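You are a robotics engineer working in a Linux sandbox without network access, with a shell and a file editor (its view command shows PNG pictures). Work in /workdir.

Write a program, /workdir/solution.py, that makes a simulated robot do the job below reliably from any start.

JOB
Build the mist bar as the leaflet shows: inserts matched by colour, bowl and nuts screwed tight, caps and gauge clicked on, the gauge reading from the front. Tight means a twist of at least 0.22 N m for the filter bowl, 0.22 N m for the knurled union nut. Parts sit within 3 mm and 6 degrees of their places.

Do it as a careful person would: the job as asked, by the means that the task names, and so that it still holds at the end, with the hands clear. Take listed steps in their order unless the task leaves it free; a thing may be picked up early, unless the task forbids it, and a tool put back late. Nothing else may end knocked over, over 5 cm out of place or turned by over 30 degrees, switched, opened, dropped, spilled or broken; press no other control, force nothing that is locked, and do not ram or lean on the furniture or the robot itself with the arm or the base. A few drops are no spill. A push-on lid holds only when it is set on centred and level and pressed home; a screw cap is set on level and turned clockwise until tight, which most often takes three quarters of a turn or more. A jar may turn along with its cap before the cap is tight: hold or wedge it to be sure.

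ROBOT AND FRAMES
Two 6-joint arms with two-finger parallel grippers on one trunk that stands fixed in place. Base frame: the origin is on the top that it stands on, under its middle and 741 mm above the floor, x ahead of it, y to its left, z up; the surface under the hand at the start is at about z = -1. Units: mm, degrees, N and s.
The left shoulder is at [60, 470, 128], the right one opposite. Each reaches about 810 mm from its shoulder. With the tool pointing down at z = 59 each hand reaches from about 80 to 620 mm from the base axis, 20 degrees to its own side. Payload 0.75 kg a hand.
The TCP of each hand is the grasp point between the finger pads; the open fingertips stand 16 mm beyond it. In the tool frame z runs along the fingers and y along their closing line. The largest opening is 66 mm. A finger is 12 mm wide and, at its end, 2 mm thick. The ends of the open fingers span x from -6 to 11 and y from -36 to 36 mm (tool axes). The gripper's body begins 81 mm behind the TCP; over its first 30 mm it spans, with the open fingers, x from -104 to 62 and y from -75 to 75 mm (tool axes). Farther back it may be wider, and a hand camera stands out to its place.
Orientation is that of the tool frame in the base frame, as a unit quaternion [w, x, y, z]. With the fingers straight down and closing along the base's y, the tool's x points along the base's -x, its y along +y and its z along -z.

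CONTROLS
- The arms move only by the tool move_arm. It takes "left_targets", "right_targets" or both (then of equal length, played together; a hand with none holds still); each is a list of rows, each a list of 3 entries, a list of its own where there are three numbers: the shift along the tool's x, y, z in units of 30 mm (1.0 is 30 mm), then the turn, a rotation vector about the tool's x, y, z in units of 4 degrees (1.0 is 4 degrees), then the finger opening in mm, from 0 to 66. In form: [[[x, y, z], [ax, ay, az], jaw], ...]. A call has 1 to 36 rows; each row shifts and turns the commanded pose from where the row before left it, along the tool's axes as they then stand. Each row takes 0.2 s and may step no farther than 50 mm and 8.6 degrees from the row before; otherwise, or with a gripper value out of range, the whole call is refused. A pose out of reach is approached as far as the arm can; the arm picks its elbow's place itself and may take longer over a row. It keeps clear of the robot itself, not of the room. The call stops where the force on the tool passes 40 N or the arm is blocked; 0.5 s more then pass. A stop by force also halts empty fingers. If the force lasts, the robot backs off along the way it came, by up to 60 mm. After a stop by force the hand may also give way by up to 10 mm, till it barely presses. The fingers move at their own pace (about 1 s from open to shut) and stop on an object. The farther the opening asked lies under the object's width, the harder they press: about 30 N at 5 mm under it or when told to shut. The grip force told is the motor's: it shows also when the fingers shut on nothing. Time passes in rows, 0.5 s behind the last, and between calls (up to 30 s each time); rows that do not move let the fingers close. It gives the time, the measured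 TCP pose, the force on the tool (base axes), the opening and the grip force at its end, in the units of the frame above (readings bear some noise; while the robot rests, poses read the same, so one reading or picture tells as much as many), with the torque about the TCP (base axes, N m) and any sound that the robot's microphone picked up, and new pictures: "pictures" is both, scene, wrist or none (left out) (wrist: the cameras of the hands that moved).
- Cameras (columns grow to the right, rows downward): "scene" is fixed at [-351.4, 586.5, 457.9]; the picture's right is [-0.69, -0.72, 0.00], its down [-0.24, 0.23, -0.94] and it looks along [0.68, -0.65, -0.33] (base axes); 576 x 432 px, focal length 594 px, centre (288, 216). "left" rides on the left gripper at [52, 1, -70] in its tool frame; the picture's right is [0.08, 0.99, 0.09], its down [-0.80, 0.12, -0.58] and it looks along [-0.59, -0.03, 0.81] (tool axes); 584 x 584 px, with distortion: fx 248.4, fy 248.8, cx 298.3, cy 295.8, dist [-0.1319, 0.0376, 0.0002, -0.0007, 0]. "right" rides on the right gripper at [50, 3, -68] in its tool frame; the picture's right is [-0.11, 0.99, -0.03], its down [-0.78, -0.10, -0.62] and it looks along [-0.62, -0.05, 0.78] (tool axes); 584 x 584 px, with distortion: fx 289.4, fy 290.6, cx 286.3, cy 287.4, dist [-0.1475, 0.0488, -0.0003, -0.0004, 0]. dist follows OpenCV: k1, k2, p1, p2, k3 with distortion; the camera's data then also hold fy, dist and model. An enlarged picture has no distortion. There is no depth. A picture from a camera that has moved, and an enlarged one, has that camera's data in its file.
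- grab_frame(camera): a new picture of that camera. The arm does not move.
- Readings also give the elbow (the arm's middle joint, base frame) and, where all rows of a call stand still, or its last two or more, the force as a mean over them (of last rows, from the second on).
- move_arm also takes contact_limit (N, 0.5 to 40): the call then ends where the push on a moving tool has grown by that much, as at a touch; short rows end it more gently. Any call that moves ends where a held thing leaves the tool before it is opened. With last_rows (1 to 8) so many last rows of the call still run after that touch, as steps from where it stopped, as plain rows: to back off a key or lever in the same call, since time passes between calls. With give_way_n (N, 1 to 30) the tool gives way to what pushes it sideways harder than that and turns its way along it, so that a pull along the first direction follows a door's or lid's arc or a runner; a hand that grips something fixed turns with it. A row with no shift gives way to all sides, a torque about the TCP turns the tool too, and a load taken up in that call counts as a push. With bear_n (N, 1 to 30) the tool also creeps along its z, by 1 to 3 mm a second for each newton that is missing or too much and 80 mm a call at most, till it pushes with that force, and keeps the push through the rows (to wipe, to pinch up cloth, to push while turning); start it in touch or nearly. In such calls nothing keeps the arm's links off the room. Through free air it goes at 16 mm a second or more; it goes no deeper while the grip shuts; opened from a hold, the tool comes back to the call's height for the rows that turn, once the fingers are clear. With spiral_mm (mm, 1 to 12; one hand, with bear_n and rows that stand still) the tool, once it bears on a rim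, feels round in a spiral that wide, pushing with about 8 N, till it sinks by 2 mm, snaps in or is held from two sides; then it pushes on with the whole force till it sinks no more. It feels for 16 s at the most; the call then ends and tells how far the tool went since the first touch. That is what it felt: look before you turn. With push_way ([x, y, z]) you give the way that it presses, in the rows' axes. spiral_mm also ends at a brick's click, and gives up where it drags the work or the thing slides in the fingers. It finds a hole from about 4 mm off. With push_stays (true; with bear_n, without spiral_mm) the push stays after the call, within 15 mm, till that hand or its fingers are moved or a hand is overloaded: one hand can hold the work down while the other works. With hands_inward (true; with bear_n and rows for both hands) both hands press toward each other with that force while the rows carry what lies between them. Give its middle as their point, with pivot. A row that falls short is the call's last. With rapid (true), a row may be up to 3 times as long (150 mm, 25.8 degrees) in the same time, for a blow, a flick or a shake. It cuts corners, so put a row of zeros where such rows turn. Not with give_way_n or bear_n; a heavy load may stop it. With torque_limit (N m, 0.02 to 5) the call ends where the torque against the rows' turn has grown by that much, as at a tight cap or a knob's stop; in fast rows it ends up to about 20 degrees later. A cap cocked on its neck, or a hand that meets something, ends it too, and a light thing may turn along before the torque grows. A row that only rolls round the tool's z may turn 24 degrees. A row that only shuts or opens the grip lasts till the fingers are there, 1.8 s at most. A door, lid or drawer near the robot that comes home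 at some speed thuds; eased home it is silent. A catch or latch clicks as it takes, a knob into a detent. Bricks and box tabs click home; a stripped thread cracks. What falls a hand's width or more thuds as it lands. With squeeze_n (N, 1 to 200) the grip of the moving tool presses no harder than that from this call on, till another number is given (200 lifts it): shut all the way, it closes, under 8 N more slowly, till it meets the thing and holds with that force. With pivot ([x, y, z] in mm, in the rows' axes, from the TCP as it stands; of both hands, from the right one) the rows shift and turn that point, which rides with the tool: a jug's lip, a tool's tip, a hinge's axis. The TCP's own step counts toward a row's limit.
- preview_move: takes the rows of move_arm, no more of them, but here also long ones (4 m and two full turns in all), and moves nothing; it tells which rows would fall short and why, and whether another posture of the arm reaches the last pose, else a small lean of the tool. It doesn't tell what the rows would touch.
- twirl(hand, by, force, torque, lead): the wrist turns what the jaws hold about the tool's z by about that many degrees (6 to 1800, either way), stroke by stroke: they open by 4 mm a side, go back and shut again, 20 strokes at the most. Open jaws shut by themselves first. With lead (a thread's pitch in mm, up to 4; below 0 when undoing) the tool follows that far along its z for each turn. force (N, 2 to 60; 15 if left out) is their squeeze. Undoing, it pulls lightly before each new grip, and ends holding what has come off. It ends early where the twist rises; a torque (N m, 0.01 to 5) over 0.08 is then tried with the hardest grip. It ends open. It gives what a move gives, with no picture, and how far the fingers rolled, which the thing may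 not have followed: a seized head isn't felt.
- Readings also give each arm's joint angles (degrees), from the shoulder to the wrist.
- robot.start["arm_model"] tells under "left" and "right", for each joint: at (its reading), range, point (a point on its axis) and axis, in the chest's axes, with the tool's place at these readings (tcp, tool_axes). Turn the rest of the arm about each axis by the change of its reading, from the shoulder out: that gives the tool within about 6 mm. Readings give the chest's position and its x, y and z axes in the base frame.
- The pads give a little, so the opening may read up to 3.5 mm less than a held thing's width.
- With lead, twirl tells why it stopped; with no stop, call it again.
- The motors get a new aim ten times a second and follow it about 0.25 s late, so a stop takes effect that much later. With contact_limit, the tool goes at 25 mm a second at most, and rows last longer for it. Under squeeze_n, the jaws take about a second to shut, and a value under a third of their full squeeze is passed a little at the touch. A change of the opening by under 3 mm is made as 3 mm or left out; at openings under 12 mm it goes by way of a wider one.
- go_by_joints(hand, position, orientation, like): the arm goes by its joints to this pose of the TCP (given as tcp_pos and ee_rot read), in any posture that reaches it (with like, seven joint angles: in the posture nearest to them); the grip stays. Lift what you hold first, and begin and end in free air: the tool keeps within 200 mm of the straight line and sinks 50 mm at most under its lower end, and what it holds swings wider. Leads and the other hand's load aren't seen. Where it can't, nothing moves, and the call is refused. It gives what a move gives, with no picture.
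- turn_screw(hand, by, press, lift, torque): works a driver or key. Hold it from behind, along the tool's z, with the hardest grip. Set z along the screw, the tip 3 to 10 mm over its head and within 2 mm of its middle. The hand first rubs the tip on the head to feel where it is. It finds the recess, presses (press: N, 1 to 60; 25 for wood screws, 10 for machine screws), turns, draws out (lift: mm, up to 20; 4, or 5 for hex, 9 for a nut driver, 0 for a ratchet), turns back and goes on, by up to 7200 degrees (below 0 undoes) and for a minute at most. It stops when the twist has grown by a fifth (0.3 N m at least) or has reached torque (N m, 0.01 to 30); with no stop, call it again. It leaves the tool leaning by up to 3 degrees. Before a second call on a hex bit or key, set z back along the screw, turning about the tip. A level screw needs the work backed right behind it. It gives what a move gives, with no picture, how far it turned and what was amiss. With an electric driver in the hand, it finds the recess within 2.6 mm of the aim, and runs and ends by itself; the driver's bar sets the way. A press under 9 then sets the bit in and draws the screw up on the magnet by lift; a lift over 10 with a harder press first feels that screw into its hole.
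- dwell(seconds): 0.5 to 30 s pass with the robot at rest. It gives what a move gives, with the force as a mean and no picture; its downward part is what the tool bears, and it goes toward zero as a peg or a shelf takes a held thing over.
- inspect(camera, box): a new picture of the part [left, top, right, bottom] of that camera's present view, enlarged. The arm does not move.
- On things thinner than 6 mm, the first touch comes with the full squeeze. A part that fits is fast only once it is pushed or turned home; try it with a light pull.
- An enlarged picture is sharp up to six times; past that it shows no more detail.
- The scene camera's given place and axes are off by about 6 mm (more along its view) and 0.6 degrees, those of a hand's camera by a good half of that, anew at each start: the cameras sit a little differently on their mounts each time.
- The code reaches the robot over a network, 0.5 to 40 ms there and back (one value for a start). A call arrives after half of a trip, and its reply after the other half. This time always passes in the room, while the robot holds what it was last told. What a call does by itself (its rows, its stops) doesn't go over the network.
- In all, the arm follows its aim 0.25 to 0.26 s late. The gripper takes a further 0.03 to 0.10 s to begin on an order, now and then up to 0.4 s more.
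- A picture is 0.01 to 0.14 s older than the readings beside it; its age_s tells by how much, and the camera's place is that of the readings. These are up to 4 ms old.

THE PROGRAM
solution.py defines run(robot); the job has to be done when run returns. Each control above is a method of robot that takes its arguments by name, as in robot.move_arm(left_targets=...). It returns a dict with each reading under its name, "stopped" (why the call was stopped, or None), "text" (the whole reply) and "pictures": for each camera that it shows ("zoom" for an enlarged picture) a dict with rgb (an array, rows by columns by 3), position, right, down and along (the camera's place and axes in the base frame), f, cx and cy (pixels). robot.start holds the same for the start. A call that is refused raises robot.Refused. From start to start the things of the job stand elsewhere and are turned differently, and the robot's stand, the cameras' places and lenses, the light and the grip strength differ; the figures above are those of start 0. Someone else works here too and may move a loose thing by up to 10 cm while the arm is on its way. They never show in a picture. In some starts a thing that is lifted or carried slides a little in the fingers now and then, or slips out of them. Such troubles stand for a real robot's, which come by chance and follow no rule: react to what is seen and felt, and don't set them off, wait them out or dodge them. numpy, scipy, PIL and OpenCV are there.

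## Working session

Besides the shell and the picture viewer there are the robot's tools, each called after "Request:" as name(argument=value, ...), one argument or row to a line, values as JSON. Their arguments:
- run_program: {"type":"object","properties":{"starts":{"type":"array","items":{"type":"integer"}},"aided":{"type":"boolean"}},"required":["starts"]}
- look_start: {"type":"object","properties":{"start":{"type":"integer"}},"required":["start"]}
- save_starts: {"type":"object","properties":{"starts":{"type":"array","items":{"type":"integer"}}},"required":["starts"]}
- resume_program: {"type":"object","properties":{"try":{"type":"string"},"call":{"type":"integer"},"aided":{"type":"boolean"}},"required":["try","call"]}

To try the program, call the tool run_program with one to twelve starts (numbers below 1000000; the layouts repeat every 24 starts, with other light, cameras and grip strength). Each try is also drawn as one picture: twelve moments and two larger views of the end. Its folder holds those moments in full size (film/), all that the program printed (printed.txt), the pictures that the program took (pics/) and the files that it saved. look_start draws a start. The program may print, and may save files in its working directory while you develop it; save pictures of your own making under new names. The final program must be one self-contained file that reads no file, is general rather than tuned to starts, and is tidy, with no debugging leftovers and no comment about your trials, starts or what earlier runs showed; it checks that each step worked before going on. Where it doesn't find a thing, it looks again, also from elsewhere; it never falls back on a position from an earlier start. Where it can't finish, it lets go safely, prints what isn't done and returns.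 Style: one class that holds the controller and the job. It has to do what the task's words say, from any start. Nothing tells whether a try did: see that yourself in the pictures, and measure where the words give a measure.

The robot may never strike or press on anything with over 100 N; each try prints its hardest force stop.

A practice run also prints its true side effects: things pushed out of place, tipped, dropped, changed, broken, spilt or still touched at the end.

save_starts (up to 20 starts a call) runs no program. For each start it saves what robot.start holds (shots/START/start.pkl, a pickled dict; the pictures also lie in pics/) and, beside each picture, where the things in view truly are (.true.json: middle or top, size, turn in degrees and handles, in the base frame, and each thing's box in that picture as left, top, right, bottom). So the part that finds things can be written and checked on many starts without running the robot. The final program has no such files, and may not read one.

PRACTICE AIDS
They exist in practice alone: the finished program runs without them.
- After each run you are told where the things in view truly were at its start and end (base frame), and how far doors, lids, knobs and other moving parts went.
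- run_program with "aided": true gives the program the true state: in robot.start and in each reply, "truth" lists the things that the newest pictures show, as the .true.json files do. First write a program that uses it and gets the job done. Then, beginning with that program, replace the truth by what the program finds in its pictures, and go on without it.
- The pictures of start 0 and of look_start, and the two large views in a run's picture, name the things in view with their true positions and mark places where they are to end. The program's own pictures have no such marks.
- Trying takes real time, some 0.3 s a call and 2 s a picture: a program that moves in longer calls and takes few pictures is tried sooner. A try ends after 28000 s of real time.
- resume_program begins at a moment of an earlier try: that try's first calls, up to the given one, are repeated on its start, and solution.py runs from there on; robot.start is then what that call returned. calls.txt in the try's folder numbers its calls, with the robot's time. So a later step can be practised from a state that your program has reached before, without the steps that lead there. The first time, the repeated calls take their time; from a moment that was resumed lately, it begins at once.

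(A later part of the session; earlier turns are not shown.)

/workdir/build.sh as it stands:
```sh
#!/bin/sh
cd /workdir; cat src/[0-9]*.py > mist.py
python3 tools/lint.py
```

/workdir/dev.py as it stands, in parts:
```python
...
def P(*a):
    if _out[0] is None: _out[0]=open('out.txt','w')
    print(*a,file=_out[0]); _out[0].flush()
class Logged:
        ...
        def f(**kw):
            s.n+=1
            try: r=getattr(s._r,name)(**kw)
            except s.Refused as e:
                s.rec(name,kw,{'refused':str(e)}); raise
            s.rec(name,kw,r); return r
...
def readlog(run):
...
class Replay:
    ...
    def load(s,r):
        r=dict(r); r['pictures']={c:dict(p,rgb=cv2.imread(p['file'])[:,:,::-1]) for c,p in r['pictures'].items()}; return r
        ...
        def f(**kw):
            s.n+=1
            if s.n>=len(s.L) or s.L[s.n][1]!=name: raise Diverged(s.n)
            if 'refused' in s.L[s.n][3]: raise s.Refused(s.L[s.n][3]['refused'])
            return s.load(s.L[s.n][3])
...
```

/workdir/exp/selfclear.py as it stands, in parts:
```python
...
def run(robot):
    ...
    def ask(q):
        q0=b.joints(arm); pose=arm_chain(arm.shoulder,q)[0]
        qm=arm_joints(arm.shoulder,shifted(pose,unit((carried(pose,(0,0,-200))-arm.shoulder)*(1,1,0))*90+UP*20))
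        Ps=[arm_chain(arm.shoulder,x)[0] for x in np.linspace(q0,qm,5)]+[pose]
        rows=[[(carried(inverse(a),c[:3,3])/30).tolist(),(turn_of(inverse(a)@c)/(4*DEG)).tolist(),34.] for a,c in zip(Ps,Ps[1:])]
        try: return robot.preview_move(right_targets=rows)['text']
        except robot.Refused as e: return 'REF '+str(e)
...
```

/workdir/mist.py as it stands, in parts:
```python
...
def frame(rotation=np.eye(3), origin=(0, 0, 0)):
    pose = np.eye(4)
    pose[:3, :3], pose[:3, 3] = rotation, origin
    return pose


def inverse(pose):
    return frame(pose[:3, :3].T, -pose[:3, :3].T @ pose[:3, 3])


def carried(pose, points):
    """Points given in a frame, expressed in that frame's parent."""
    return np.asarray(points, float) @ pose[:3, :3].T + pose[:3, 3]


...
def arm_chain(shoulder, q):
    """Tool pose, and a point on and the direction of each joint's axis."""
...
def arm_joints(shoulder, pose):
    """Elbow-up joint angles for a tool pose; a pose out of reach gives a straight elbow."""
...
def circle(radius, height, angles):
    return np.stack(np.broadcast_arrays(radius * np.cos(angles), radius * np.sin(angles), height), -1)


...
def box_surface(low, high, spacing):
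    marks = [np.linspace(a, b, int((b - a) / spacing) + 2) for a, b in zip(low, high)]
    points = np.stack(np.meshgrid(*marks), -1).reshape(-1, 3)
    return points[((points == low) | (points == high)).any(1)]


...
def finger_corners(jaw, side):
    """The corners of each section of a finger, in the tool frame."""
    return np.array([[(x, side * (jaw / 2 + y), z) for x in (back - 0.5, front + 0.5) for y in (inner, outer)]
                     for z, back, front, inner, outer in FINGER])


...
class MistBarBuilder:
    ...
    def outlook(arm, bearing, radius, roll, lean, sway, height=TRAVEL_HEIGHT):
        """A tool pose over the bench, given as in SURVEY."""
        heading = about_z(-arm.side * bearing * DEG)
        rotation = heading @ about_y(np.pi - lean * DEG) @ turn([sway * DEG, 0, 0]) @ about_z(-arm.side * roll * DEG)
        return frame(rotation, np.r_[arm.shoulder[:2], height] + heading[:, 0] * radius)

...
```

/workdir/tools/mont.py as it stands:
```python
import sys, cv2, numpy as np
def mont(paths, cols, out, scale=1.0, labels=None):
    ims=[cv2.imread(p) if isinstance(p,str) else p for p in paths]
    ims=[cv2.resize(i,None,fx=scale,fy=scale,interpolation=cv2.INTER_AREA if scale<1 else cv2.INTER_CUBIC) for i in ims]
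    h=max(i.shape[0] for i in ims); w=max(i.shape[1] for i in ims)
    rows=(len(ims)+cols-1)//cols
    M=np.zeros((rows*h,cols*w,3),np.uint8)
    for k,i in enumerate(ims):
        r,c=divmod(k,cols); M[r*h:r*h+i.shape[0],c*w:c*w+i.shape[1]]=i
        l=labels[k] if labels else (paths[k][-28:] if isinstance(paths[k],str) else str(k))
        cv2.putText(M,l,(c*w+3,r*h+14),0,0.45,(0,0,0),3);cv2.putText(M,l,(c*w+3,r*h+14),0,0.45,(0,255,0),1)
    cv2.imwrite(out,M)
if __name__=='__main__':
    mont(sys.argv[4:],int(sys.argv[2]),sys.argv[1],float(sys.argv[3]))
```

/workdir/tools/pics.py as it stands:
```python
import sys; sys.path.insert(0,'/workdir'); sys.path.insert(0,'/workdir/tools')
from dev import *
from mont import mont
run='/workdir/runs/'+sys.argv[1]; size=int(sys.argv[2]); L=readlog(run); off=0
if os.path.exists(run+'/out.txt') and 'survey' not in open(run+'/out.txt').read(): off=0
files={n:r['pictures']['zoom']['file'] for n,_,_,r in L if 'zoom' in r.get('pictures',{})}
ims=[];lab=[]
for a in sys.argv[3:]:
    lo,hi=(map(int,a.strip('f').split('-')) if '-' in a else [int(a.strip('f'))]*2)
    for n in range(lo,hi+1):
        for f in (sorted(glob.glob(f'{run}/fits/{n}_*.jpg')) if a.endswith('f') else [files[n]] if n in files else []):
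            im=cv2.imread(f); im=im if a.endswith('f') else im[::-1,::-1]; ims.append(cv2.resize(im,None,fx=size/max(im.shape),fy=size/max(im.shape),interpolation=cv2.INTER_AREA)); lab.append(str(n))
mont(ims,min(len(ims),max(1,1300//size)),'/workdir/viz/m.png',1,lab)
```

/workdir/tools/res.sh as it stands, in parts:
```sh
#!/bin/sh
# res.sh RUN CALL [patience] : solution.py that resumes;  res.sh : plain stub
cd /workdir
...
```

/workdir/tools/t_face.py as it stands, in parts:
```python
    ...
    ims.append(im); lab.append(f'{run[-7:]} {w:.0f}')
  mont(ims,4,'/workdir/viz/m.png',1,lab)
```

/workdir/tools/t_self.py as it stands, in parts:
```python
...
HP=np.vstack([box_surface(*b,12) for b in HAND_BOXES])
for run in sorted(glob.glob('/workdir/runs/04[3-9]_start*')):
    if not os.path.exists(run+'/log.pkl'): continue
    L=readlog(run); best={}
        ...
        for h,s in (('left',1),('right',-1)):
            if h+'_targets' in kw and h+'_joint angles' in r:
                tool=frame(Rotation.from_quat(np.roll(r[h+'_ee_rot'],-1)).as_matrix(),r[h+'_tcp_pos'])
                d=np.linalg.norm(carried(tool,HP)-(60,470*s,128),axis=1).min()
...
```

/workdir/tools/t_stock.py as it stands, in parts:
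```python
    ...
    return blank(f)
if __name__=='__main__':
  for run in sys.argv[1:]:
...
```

Request:
resume_program(
  try="049_start51",
  call=280,
)

```text
start 51: the program ran to its end; ended at 476 s after 713 calls; force stops 0; side effects: none; picture: runs/051_start51/film.png
truly, at the start (base frame, mm): filter seal middle [205.0, 285.0, 15.0], turned -132.0 degrees; filter screen middle [416.0, 227.0, 22.0], turned 12.0 degrees; flow insert middle [346.0, -413.0, 15.0], turned 35.0 degrees; riser tube middle [351.0, -81.0, 27.0], turned 106.0 degrees; flow insert middle [289.0, -304.0, 15.0], turned -118.0 degrees; riser tube middle [243.0, -147.0, 0.0], turned 20.0 degrees; flow insert middle [318.0, -359.0, 15.0], turned -82.0 degrees; riser tube middle [304.0, -562.0, 27.0], turned 3.0 degrees; filter bowl middle [307.0, 264.0, 26.0], turned -19.0 degrees; pressure gauge middle [304.0, 93.0, 10.0], turned 78.0 degrees; knurled union nut middle [401.0, -252.0, 11.0], turned -157.0 degrees; mist cap middle [345.0, -277.0, 12.0], turned -165.0 degrees; knurled union nut middle [434.0, -313.0, 11.0], turned 150.0 degrees; mist cap middle [372.0, -341.0, 12.0], turned -91.0 degrees; knurled union nut middle [447.0, -364.0, 11.0], turned 102.0 degrees; mist cap middle [387.0, -397.0, 12.0], turned -63.0 degrees
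truly, at the end (base frame, mm): filter seal middle [251.0, 40.0, 47.0], turned 143.0 degrees; flow insert middle [230.0, -477.0, 1.0], turned -17.0 degrees; riser tube middle [351.0, -81.0, 27.0], turned 106.0 degrees; flow insert middle [289.0, -304.0, 15.0], turned -118.0 degrees; riser tube middle [243.0, -147.0, 0.0], turned 20.0 degrees; flow insert middle [318.0, -359.0, 15.0], turned -82.0 degrees; riser tube middle [304.0, -562.0, 27.0], turned 3.0 degrees; filter bowl middle [251.0, 40.0, 89.0], turned 10.0 degrees; pressure gauge middle [304.0, 93.0, 10.0], turned 78.0 degrees; knurled union nut middle [401.0, -252.0, 11.0], turned -157.0 degrees; mist cap middle [345.0, -277.0, 12.0], turned -165.0 degrees; knurled union nut middle [434.0, -313.0, 11.0], turned 150.0 degrees; mist cap middle [372.0, -341.0, 12.0], turned -91.0 degrees; knurled union nut middle [447.0, -364.0, 11.0], turned 102.0 degrees; mist cap middle [387.0, -397.0, 12.0], turned -63.0 degrees; thumb nut middle [113.0, 682.0, 89.0], turned -80.0 degrees
```

```bash
cd /workdir && cat runs/051_start51/out.txt
```

```text
[-21.4, -33.0, 156.5, 18.2, 53.8, 102.7] 10 every row is in reach
[-21.4, -33.0, 156.5, 18.2, 53.8, 102.7] 0 every row is in reach
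[-21.4, -33.0, 156.5, 18.2, 53.8, 102.7] -10 every row is in reach
[-21.4, -33.0, 156.5, 18.2, 53.8, 102.7] -25 right hand would fall short: row 5 (row 5: the arm would meet the robot's body; short by 6.0 mm and 0.0 degrees; no clear posture reaches the last pos
[35.1, -15.1, 152.2, -26.4, 48.0, -61.1] 10 every row is in reach
[35.1, -15.1, 152.2, -26.4, 48.0, -61.1] 0 every row is in reach
[35.1, -15.1, 152.2, -26.4, 48.0, -61.1] -10 right hand would fall short: row 5 (row 5: the arm would meet the robot's body; short by 9.0 mm and 0.0 degrees; no clear posture reaches the last pos
[35.1, -15.1, 152.2, -26.4, 48.0, -61.1] -25 right hand would fall short: row 5 (row 5: the arm would meet the robot's body; short by 10.0 mm and 0.0 degrees; no clear posture reaches the last po
[100.6, -16.0, 157.9, -50.0, 67.6, -30.9] 10 every row is in reach
[100.6, -16.0, 157.9, -50.0, 67.6, -30.9] 0 every row is in reach
[100.6, -16.0, 157.9, -50.0, 67.6, -30.9] -10 right hand would fall short: row 5 (row 5: the arm would meet the robot's body; short by 15.0 mm and 0.0 degrees; no clear posture reaches the last po
[100.6, -16.0, 157.9, -50.0, 67.6, -30.9] -25 right hand would fall short: row 5 (row 5: the arm would meet the robot's body; short by 29.0 mm and 0.0 degrees; no clear posture reaches the last po
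```

```bash
cd /workdir && cat > exp/selffit.py <<'E'
import sys; sys.path.insert(0,'.')
from dev import *
import re
from scipy.optimize import minimize
O=pickle.load(open('runs/051_start51/pv.pkl','rb'))+pickle.load(open('runs/050_start51/pv.pkl','rb'))
print(Counter(re.sub(r'[-\d.]+','#',o[2]['text'])[:75] for o in O))
sh=np.array([60,-470,128.])
D=[(p,q,'body' in r['text']) for p,q,r in O if 'every' in r['text'] or 'body' in r['text']]
y=np.array([d[2] for d in D]); print(len(y),y.sum())
T=np.array([d[0] for d in D])
def err(f):
    o=np.argsort(f); c=np.cumsum(np.where(y[o],1,-1)); k=c.argmax(); return y.sum()-c[k],round(f[o][k]),round(f[y].max()),int((f[~y]<f[y].max()).sum())
if __name__=='__main__':
    res=[]
    for pt in product((-110,-60,0,50),(0,),(16,-20,-50,-80,-120,-160,-200)):
        w=T[:,:3,:3]@np.array(pt,float)+T[:,:3,3]
        for z in (0,60,128): res.append((err(np.linalg.norm(w-(60,-470,z),axis=1)),pt,z))
    print(*sorted(res)[:8],sep='\n')
    im=np.full((900,900,3),255,np.uint8)
    for t,b in zip(T,y):
        a=((t[:2,3]-sh[:2])*2.6+(150,300)).astype(int); cv2.circle(im,tuple(a),2+int(t[2,3]/25),(0,0,255) if b else (0,150,0),-1 if b else 1)
    cv2.circle(im,(150,300),5,0,-1); cv2.imwrite('viz/m.png',im)
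E
python3 exp/selffit.py
```

```text
Counter({'every row is in reach': 688, "right hand would fall short: row # (row #: the arm would meet the robot's b": 234, 'right hand would fall short: row #, # (row #: joint # at its end (# is at t': 177, 'right hand would fall short: row # (row #: joint # at its end (# is at the ': 1})
922 234
((np.int64(92), 179, 217, 378), (0, 0, -50), 0)
((np.int64(94), 195, 231, 323), (0, 0, -80), 0)
((np.int64(103), 159, 194, 296), (0, 0, -80), 60)
((np.int64(111), 168, 231, 427), (0, 0, -120), 60)
((np.int64(115), 212, 268, 429), (0, 0, -120), 0)
((np.int64(116), 153, 196, 419), (0, 0, -50), 60)
((np.int64(123), 167, 225, 551), (0, 0, -20), 0)
((np.int64(133), 182, 269, 503), (0, 0, -160), 60)
```

View /workdir/viz/m.png

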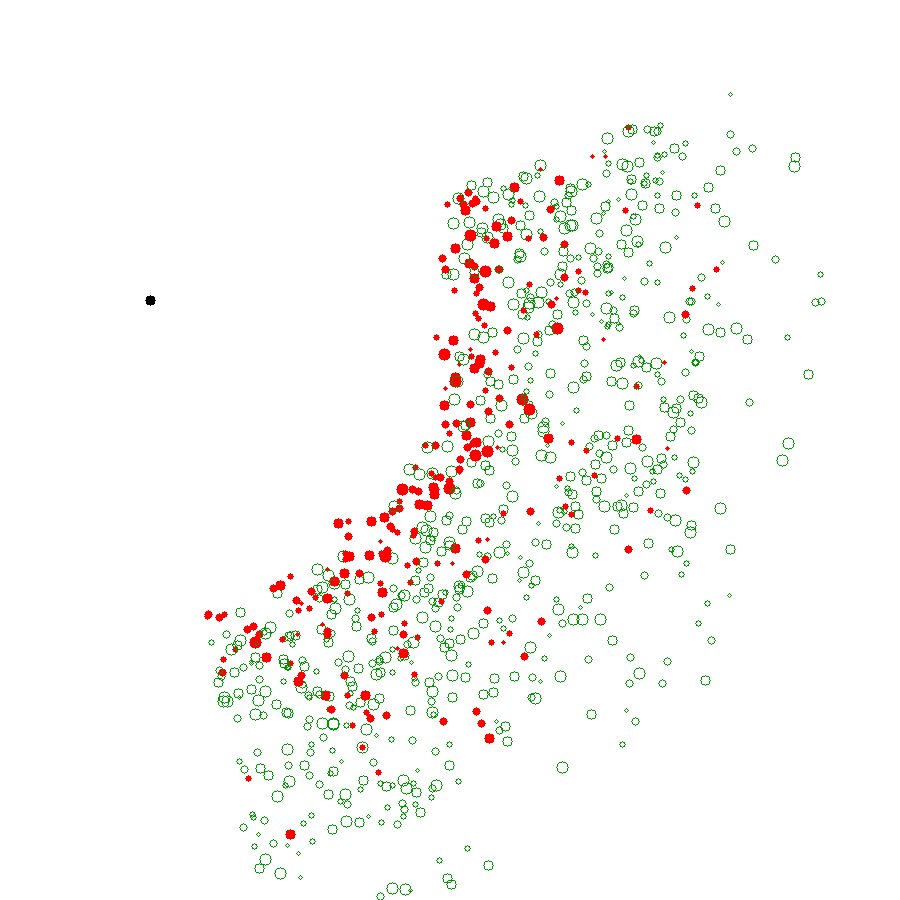

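```bash
cd /workdir && cat > exp/selffit2.py <<'E'
import sys; sys.path.insert(0,'exp')
from selffit import *
sets={'boxes':np.vstack([box_surface(*b,10) for b in HAND_BOXES]),'fing':np.vstack([finger_corners(66,1).reshape(-1,3),finger_corners(66,-1).reshape(-1,3)])}
sets['all']=np.vstack(list(sets.values()))
for k,b in enumerate(HAND_BOXES): sets[k]=box_surface(*b,10)
res=[]
for n,pts in sets.items():
    W=np.einsum('nij,kj->nki',T[:,:3,:3],pts)+T[:,None,:3,3]
    for z in (-60,-30,0,30,60,90): res.append((err(np.linalg.norm(W-(60,-470,z),axis=2).min(1)),str(n),z))
print(*sorted(res)[:5],sep='\n')
rng=np.random.default_rng(0)
for K in (3,5,7):
  best=None
  for rep in range(4):
    def f(x):
        c=x[:3]; S=x[3:].reshape(K,4)
        L=np.einsum('nji,nj->ni',T[:,:3,:3],c-T[:,:3,3])
        d=np.linalg.norm(L[:,None]-S[:,:3],axis=2)-S[:,3]
        return -3*np.logaddexp.reduce(-d/3,axis=1)
    x0=np.r_[60,-470,30,np.c_[sets['all'][rng.choice(len(sets['all']),K)]*(1,1,.7),np.full(K,120)].ravel()]
    r=minimize(lambda x:np.logaddexp(0,np.where(y,1,-1)*f(x)/3).sum()+1e-4*((x-x0)**2).sum(),x0,method='L-BFGS-B')
    if best is None or r.fun<best[0]: best=(r.fun,r.x,err(f(r.x)))
  print(K,best[0],best[2],best[1][:3]); print(best[1][3:].reshape(K,4).round())
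E
python3 exp/selffit2.py
```

```text
Counter({'every row is in reach': 688, "right hand would fall short: row # (row #: the arm would meet the robot's b": 234, 'right hand would fall short: row #, # (row #: joint # at its end (# is at t': 177, 'right hand would fall short: row # (row #: joint # at its end (# is at the ': 1})
922 234
((np.int64(70), 119, 142, 249), 'all', 0)
((np.int64(72), 104, 120, 164), 'all', 30)
((np.int64(86), 110, 169, 541), 'fing', 30)
((np.int64(87), 138, 166, 319), 'all', -30)
((np.int64(94), 91, 110, 201), 'all', 60)
3 129.13891923217014 (np.int64(49), 0, 13, 161) [  72.38 -464.35   36.55]
[[ -13.   -5. -119.  174.]
 [  -1.   19.  -58.  138.]
 [  -1.   -1.   -6.  129.]]
5 112.80157110078366 (np.int64(35), 0, 10, 126) [  72.6  -464.42   40.12]
[[  -5.  -71. -118.  117.]
 [  24.  -29.  -64.  116.]
 [   1.  -14.   -2.  118.]
 [ -14.    3. -110.  167.]
 [  -2.   16.   -1.  116.]]
7 102.44077362959766 (np.int64(35), 0, 14, 167) [  72.64 -465.14   37.49]
[[  -2.   16.    5.  115.]
 [ -81.   14. -110.  115.]
 [  24.  -27.  -64.  119.]
 [ -14.  -32. -118.  152.]
 [  -8.   18.  -85.  149.]
 [  -0.  -14.   -4.  121.]
 [  58.   -1. -153.  119.]]
```

```bash
cd /workdir && cat > exp/selffit3.py <<'E'
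import sys; sys.path.insert(0,'exp')
from selffit import *
def f(x,T=T):
    c=np.array([x[0],-470,x[1]]); S=np.array([[x[2],0,x[3]],[0,0,0]])
    L=np.einsum('nji,nj->ni',T[:,:3,:3],c-T[:,:3,3])
    return (np.linalg.norm(L[:,None]-S,axis=2)-x[4:6]).min(1)
x0=np.array([60,35,-14,-112,170,135.])
for fix in (0,1):
    r=minimize(lambda x:np.logaddexp(0,np.where(y,1,-1)*f(x)/3).sum()+fix*10*(x[0]-60)**2,x0,method='Powell'); print(r.x.round(),r.fun,err(f(r.x)))
    v=f(r.x)
    for a in range(-20,25,5): m=(v>=a)&(v<a+5); print(a,m.sum(),y[m].mean().round(2),end=' | ')
    print()
    print(f(r.x,np.array([arm_chain(sh,np.array(j)*DEG)[0] for j in ([-21.4, -33.0, 156.5, 18.2, 53.8, 102.7],[35.1, -15.1, 152.2, -26.4, 48.0, -61.1],[100.6, -16.0, 157.9, -50.0, 67.6, -30.9])])))
for run in sorted(glob.glob('/workdir/runs/04[3-9]_start*')):
    if not os.path.exists(run+'/log.pkl'): continue
    L=readlog(run); V=[]
    for n,name,kw,rr in L:
        for h,s in (('left',1),('right',-1)):
            if h+'_targets' in kw and h+'_joint angles' in rr:
                tool=frame(Rotation.from_quat(np.roll(rr[h+'_ee_rot'],-1)).as_matrix(),np.array(rr[h+'_tcp_pos'])-(0,940*(s>0),0))
                V.append((round(f(r.x,tool[None])[0]),n))
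    if V: print(os.path.basename(run)[1:].replace('_start','/'),min(V),end=' ')
E
python3 exp/selffit3.py | tail -n +3
```

```text
[  64.   29.  -11. -108.  183.  137.] 142.45250317129833 (np.int64(56), 1, 13, 162)
-20 24 0.96 | -15 36 0.94 | -10 50 0.88 | -5 49 0.59 | 0 65 0.42 | 5 70 0.1 | 10 50 0.04 | 15 56 0.0 | 20 52 0.0 | 
[ 1.86 20.09 -1.52]
[  60.   29.  -11. -110.  186.  140.] 144.09997613609386 (np.int64(55), 2, 14, 165)
-20 25 0.96 | -15 34 0.94 | -10 55 0.8 | -5 41 0.73 | 0 65 0.38 | 5 69 0.1 | 10 52 0.06 | 15 60 0.0 | 20 49 0.0 | 
[ 2.91 21.23 -2.85]
43/25 (119, 689) 43/26 (21, 274) 43/27 (85, 76) 43/28 (38, 263) 43/29 (125, 62) 43/38 (35, 917) 44/28 (85, 847) 45/50 (59, 75) 45/53 (114, 86) 46/30 (37, 68) 46/31 (12, 517) 46/33 (28, 494) 46/34 (94, 88) 46/35 (59, 69) 46/36 (35, 101) 46/37 (136, 58) 46/39 (78, 67) 46/40 (36, 79) 46/41 (37, 67) 46/74 (22, 346) 46/77 (37, 364) 47/41 (32, 124) 48/30 (39, 67) 48/37 (22, 565) 48/42 (46, 356) 48/43 (15, 68) 48/44 (57, 536) 48/45 (42, 511) 48/46 (47, 506) 48/47 (5, 489) 49/48 (-3, 272) 49/49 (97, 370) 49/51 (3, 278) 49/52 (20, 306) 49/56 (21, 275) 49/62 (69, 77) 49/64 (36, 69) 49/65 (35, 68) 
```

```bash
cd /workdir && python3 - <<'E'
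s=open('exp/selfclear.py').read()
a=s.index('    for j in ([-21.4')
s=s[:a]+'''    for bearing in (-10,15,45,75):
      for rad in (150,170,190,210,230,260,300):
        line=''
        for z in (35,28,22,16,10,0):
            t=ask(arm_joints(arm.shoulder,b.outlook(arm,bearing,rad,0,-20,0,height=z))); line+='.' if 'every' in t else 'B' if 'body' in t else '?'
        line+=' '
        for z in (35,28,22,16,10,0):
            t=ask(arm_joints(arm.shoulder,b.outlook(arm,bearing,rad,90,0,0,height=z))); line+='.' if 'every' in t else 'B' if 'body' in t else '?'
        line+=' '
        for z in (35,28,22,16,10,0):
            t=ask(arm_joints(arm.shoulder,b.outlook(arm,bearing,rad,-90,0,0,height=z))); line+='.' if 'every' in t else 'B' if 'body' in t else '?'
        P(bearing,rad,line)
'''
open('solution.py','w').write(s)
E
```

```text
(no output)
```

Request:
resume_program(
  try="049_start51",
  call=280,
)

```text
start 51: the program ran to its end; ended at 469 s after 505 calls; force stops 0; side effects: none; picture: runs/052_start51/film.png
truly, at the start (base frame, mm): filter seal middle [205.0, 285.0, 15.0], turned -132.0 degrees; filter screen middle [416.0, 227.0, 22.0], turned 12.0 degrees; flow insert middle [346.0, -413.0, 15.0], turned 35.0 degrees; riser tube middle [351.0, -81.0, 27.0], turned 106.0 degrees; flow insert middle [289.0, -304.0, 15.0], turned -118.0 degrees; riser tube middle [243.0, -147.0, 0.0], turned 20.0 degrees; flow insert middle [318.0, -359.0, 15.0], turned -82.0 degrees; riser tube middle [304.0, -562.0, 27.0], turned 3.0 degrees; filter bowl middle [307.0, 264.0, 26.0], turned -19.0 degrees; pressure gauge middle [304.0, 93.0, 10.0], turned 78.0 degrees; knurled union nut middle [401.0, -252.0, 11.0], turned -157.0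 degrees; mist cap middle [345.0, -277.0, 12.0], turned -165.0 degrees; knurled union nut middle [434.0, -313.0, 11.0], turned 150.0 degrees; mist cap middle [372.0, -341.0, 12.0], turned -91.0 degrees; knurled union nut middle [447.0, -364.0, 11.0], turned 102.0 degrees; mist cap middle [387.0, -397.0, 12.0], turned -63.0 degrees
truly, at the end (base frame, mm): filter seal middle [251.0, 40.0, 47.0], turned 143.0 degrees; flow insert middle [230.0, -477.0, 1.0], turned -17.0 degrees; riser tube middle [351.0, -81.0, 27.0], turned 106.0 degrees; flow insert middle [289.0, -304.0, 15.0], turned -118.0 degrees; riser tube middle [243.0, -147.0, 0.0], turned 20.0 degrees; flow insert middle [318.0, -359.0, 15.0], turned -82.0 degrees; riser tube middle [304.0, -562.0, 27.0], turned 3.0 degrees; filter bowl middle [251.0, 40.0, 89.0], turned 10.0 degrees; pressure gauge middle [304.0, 93.0, 10.0], turned 78.0 degrees; knurled union nut middle [401.0, -252.0, 11.0], turned -157.0 degrees; mist cap middle [345.0, -277.0, 12.0], turned -165.0 degrees; knurled union nut middle [434.0, -313.0, 11.0], turned 150.0 degrees; mist cap middle [372.0, -341.0, 12.0], turned -91.0 degrees; knurled union nut middle [447.0, -364.0, 11.0], turned 102.0 degrees; mist cap middle [387.0, -397.0, 12.0], turned -63.0 degrees; thumb nut middle [113.0, 682.0, 89.0], turned -80.0 degrees
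```

```bash
cd /workdir && cat runs/052_start51/out.txt
```

```text
-10 150 ...... BBBBBB BBBBBB
-10 170 ...... .....B .....B
-10 190 ...... ...... ......
-10 210 ...... ...... ......
-10 230 ...... ...... ......
-10 260 ...... ...... ......
-10 300 ...... ...... ......
15 150 ...... BBBBBB BBBBBB
15 170 ...... .....B .....B
15 190 ...... ...... ......
15 210 ...... ...... ......
15 230 ...... ...... ......
15 260 ...... ...... ......
15 300 ...... ...... ......
45 150 ...... BBBBBB BBBBBB
45 170 ...... .....B .....B
45 190 ...... ...... .....B
45 210 ...... ...... ......
45 230 ...... ...... ......
45 260 ...... ...... ......
45 300 ...... ...... ......
75 150 ...... ....BB ..BBBB
75 170 ...... ....BB ....BB
75 190 ...... ...... ......
75 210 ...... ...... ......
75 230 ...... ...... ......
75 260 ...... ...... ......
75 300 ...... ...... ......
```

```bash
cd /workdir && cat > exp/selffit4.py <<'E'
import sys; sys.path.insert(0,'exp')
from selffit import *
T3=np.array([arm_chain(sh,np.array(j)*DEG)[0] for j in ([-21.4, -33.0, 156.5, 18.2, 53.8, 102.7],[35.1, -15.1, 152.2, -26.4, 48.0, -61.1],[100.6, -16.0, 157.9, -50.0, 67.6, -30.9])])
print(T3[1],carried(inverse(T3[1]),(60,-470,30)))
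def f(T,z,fb):
    L=np.einsum('nji,nj->ni',T[:,:3,:3],np.array([60,-470,z])-T[:,:3,3])
    return np.min([np.linalg.norm(L-np.clip(L,*b),axis=1) for b in fb],0)
for fb in (HAND_BOXES+[((-15,-36,-80),(15,36,16))],[((-45,-75,-200),(45,75,-60)),((-15,-36,-80),(15,36,16))],[((-45,-60,-200),(35,60,16))]):
  for z in (0,15,30,45): print(z,err(f(T,z,fb)),f(T3,z,fb))
E
python3 exp/selffit4.py | tail -n +3
```

```text
[[   0.39   -0.9     0.16  242.87]
 [  -0.86   -0.43   -0.29 -422.13]
 [   0.33   -0.03   -0.94   25.01]
 [   0.      0.      0.      1.  ]] [-29.2  185.67 -20.82]
0 (np.int64(73), 119, 142, 288) [130.47 141.76 117.41]
15 (np.int64(67), 111, 130, 221) [127.18 133.1  107.34]
30 (np.int64(67), 106, 120, 191) [116.8  125.5   98.54]
45 (np.int64(82), 101, 112, 166) [105.03 119.11  91.37]
0 (np.int64(85), 117, 161, 457) [121.39 130.31 106.04]
15 (np.int64(88), 107, 154, 471) [109.01 123.21  98.  ]
30 (np.int64(93), 101, 148, 480) [ 97.36 117.4   91.72]
45 (np.int64(102), 94, 141, 476) [ 86.76 113.07  87.58]
0 (np.int64(142), 93, 161, 551) [ 92.31 126.47 115.78]
15 (np.int64(143), 93, 154, 550) [ 88.77 126.07 110.39]
30 (np.int64(141), 84, 148, 537) [ 86.21 125.67 105.91]
45 (np.int64(139), 81, 141, 523) [ 83.76 125.27 102.46]
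```

```bash
cd /workdir && cat tools/ed.py && grep -n "conf\|stock" runs/049_start49/out.txt | sed -n '9,22p'; python3 tools/pics.py 049_start49 420 962-968 968f 994f
```

```text
import subprocess,atexit; atexit.register(lambda:subprocess.run('/workdir/build.sh'))
def sub(p,*prs):
    p='/workdir/'+p if '/' in p or p.endswith('.py') else __import__('glob').glob(f'/workdir/src/{p}*')[0]; s=open(p).read()
    for a,b in prs:
        assert a in s,(p,a); s=s.replace(a,b)
    open(p,'w').write(s)
def method(name,text):
    import glob,re
    for p in glob.glob('/workdir/src/*.py'):
        s=open(p).read(); m=re.search(r'(    @staticmethod\n)?    def '+name+r'\(.*?(?=\n    def |\n    @|\n    # ---|\n\ndef |\Z)',s,re.S)
        if m: open(p,'w').write(s[:m.start()]+text.strip('\n')+'\n'+s[m.end():]); return
    raise KeyError(name)
51:188   confirm cap 0.03 d 0.0,0.0,0.0 r 0.0,0.0 at 489.4,-273.5,17.5 #8 [0.06,0.03,0.01 0.16] NO
52:188 stock 2 missing ['cap'] ['screen 561,-185,7 t90']
99:332   confirm cap 0.62 d 0.1,-0.2,0.8 r 0.1,-0.4 at 380.1,291.1,4.0 #5 [0.61,0.59,0.61 0.62]
100:332 stock 2 missing [] ['insert 416,326,15 t91', 'cap 380,291,15 t0']
193:626 stock 1 missing [] ['nut 321,236,15 t0']
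199:635 stock 1 missing [] ['nut 276,299,14 t0']
248:798 stock 1 missing [] ['cap 361,237,16 t0']
305:968   confirm gauge 0.41 d 0.0,0.0,0.0 r 0.0,0.0 at 366.4,-172.9,14.8 #14 [0.07,0.12,0.10 0.46] NO
306:968 stock 1 missing ['gauge'] []
308:976   confirm gauge 0.10 d 0.0,0.0,0.0 r 0.0,0.0 at 377.4,-210.7,-4.5 #20 [0.10,0.14,0.15 0.14] NO
310:978   confirm gauge 0.16 d 0.0,0.0,0.0 r 0.0,0.0 at 377.1,-175.3,-6.1 #6 [0.10,0.12,0.08 0.18] NO
311:978 stock 1 missing ['gauge'] []
312:985 stock 1 missing ['gauge'] []
314:994   confirm gauge 0.40 d 0.0,0.0,0.0 r 0.0,0.0 at 365.6,-198.0,-5.0 #14 [0.05,0.07,0.07 0.40] NO
```

View /workdir/viz/m.png

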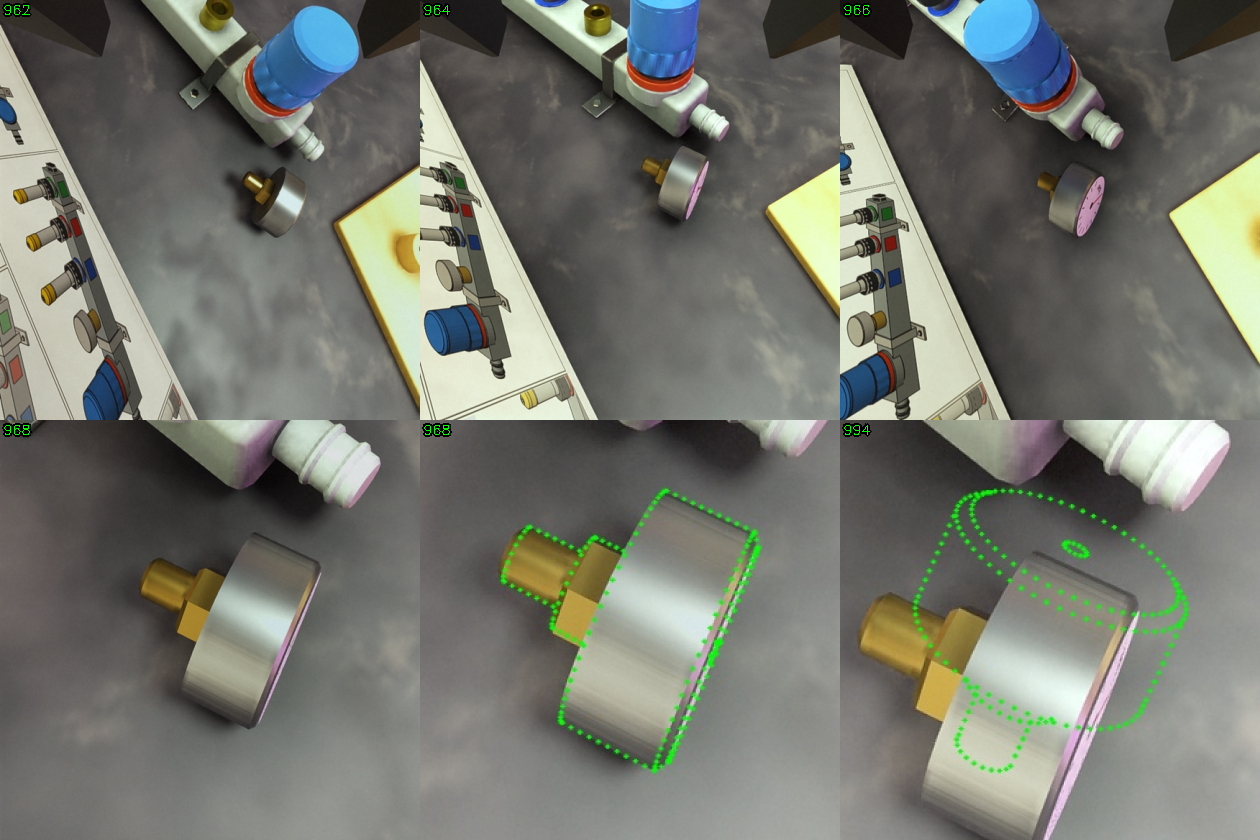

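```bash
cd /workdir && grep -h "confirm" runs/04[5-9]*/out.txt | awk '{print $3,$4,($NF=="NO"?"NO":"ok")}' | sort -k1,1 -k2,2n | awk '{a[$1]=a[$1]" "$2($3=="NO"?"n":"")} END{for(k in a)print k,a[k]}'; grep "confirm" runs/04[5-9]*/out.txt | awk '$4>0.26 && $4<0.5 && $3!="gauge"' | cut -c1-150; sed -n '/^12[89] /,/^176/p' runs/049_start52/out.txt | cut -c1-160 | head -12;  python3 tools/pics.py 049_start52 420 132f 134f 166f
```

```text
insert  0.52 0.54
gauge  0.01n 0.01n 0.03n 0.04n 0.04n 0.04n 0.04n 0.04n 0.06n 0.06n 0.07n 0.09n 0.09n 0.10n 0.10n 0.12n 0.12n 0.16n 0.18n 0.19n 0.19n 0.21n 0.26n 0.34n 0.37n 0.40n 0.41n 0.41n 0.41n 0.42n 0.42n 0.43n 0.44n 0.44n 0.70
screen  0.28n 0.32n
cap  0.03n 0.05n 0.21n 0.21n 0.27n 0.35n 0.35n 0.58 0.58 0.59 0.59 0.59 0.59 0.62 0.62 0.62 0.63 0.64 0.64 0.65 0.65 0.65 0.66 0.68 0.68 0.69
riser  0.02n 0.02n 0.03n 0.09n 0.60
seal  0.27n 0.29n 0.29n 0.30n 0.30n 0.30n 0.30n 0.30n 0.30n 0.30n 0.30n 0.30n 0.31n 0.31n 0.31n 0.32n 0.68 0.68 0.68 0.68 0.68 0.69 0.70 0.71 0.72 0.72
bowl  0.11n 0.15n 0.59 0.62
runs/046_start40/out.txt:69   confirm cap 0.27 d 0.0,0.0,0.0 r 0.0,0.0 at 180.2,-185.0,-2.7 #10 [0.25,0.16,0.19 0.27] NO
runs/046_start41/out.txt:114   confirm seal 0.31 d 0.0,0.0,0.0 r 0.0,0.0 at 229.4,324.9,17.0 #0 [0.31,0.28,0.28 0.28] NO
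runs/046_start41/out.txt:122   confirm seal 0.30 d 0.0,0.0,0.0 r 0.0,0.0 at 228.0,323.8,13.4 #0 [0.30,0.28,0.26 0.29] NO
runs/046_start41/out.txt:130   confirm seal 0.30 d 0.0,0.0,0.0 r 0.0,0.0 at 228.6,324.0,16.5 #0 [0.30,0.27,0.27 0.28] NO
runs/046_start41/out.txt:138   confirm seal 0.27 d 0.0,0.0,0.0 r 0.0,0.0 at 228.7,323.9,7.2 #4 [0.27,0.27,0.26 0.27] NO
runs/046_start41/out.txt:146   confirm seal 0.30 d 0.0,0.0,0.0 r 0.0,0.0 at 230.8,325.0,4.3 #4 [0.26,0.27,0.27 0.30] NO
runs/046_start41/out.txt:180   confirm seal 0.30 d 0.0,0.0,0.0 r 0.0,0.0 at 229.1,324.4,10.5 #0 [0.30,0.27,0.27 0.27] NO
runs/046_start41/out.txt:188   confirm seal 0.30 d 0.0,0.0,0.0 r 0.0,0.0 at 228.3,323.9,11.9 #0 [0.30,0.30,0.27 0.28] NO
runs/046_start41/out.txt:210   confirm seal 0.29 d 0.0,0.0,0.0 r 0.0,0.0 at 226.8,325.7,0.7 #0 [0.29,0.27,0.27 0.28] NO
runs/046_start41/out.txt:233   confirm seal 0.30 d 0.0,0.0,0.0 r 0.0,0.0 at 228.9,324.4,16.2 #0 [0.30,0.28,0.27 0.28] NO
runs/046_start41/out.txt:241   confirm seal 0.30 d 0.0,0.0,0.0 r 0.0,0.0 at 228.1,324.3,15.3 #0 [0.30,0.27,0.27 0.27] NO
runs/046_start41/out.txt:249   confirm seal 0.31 d 0.0,0.0,0.0 r 0.0,0.0 at 228.8,323.8,16.3 #0 [0.31,0.27,0.26 0.27] NO
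runs/046_start41/out.txt:257   confirm seal 0.29 d 0.0,0.0,0.0 r 0.0,0.0 at 229.0,324.1,9.4 #4 [0.29,0.29,0.26 0.29] NO
runs/046_start41/out.txt:265   confirm seal 0.30 d 0.0,0.0,0.0 r 0.0,0.0 at 231.0,325.0,2.0 #4 [0.30,0.27,0.27 0.30] NO
runs/046_start41/out.txt:299   confirm seal 0.31 d 0.0,0.0,0.0 r 0.0,0.0 at 228.9,324.5,10.5 #1 [0.30,0.31,0.28 0.29] NO
runs/046_start41/out.txt:307   confirm seal 0.30 d 0.0,0.0,0.0 r 0.0,0.0 at 228.9,323.8,10.4 #0 [0.30,0.28,0.27 0.28] NO
runs/046_start41/out.txt:329   confirm seal 0.32 d 0.0,0.0,0.0 r 0.0,0.0 at 226.3,326.8,2.7 #1 [0.28,0.32,0.16 0.29] NO
runs/048_start46/out.txt:134   confirm screen 0.28 d 0.0,0.0,0.0 r 0.0,0.0 at 13.3,-175.5,-2.1 #5 [0.27,0.27,0.28 0.31] NO
runs/048_start46/out.txt:136   confirm screen 0.32 d 0.0,0.0,0.0 r 0.0,0.0 at 176.8,-171.5,14.5 #10 [0.23,0.18,0.02 0.32] NO
runs/049_start49/out.txt:68   confirm cap 0.35 d 0.0,0.0,0.0 r 0.0,0.0 at 370.4,-406.1,2.7 #3 [0.10,0.29,0.16 0.35] NO
runs/049_start49/out.txt:72   confirm cap 0.35 d 0.0,0.0,0.0 r 0.0,0.0 at 522.9,-332.5,-11.4 #0 [0.35,0.07,0.07 0.32] NO
128   ! DROP screen 325,93,147
128 SETBACK RuntimeError('the screen slipped out of the fingers')
132   neck filter 0.34 d 0.2,0.1,-0.8 r 0.0,0.0 at 286.0,129.2,-1.4 
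132   fitted screen 0.40 d 2.1,1.4,6.5 r -3.6,-10.9 at 291.0,127.9,46.2 #1 [0.15,0.40,0.39 0.36]
132 recovered ['seal']
132 STEP screen 0 230s
132   plan left 0  0s
134   locate screen 0.23 d 0.0,0.0,0.0 r 0.0,0.0 at 291.0,127.9,46.2 #0 [0.23,0.19,0.23 0.30] NO
134 SETBACK RuntimeError("the screen isn't where it was seen")
137   neck filter 0.35 d 0.1,0.0,0.2 r 0.0,0.0 at 285.9,129.3,-1.6 
137   fitted screen 0.40 d 2.2,1.2,6.3 r -3.0,-10.2 at 290.2,128.2,46.2 #1 [0.19,0.40,0.40 0.36]
137 recovered ['seal']
```

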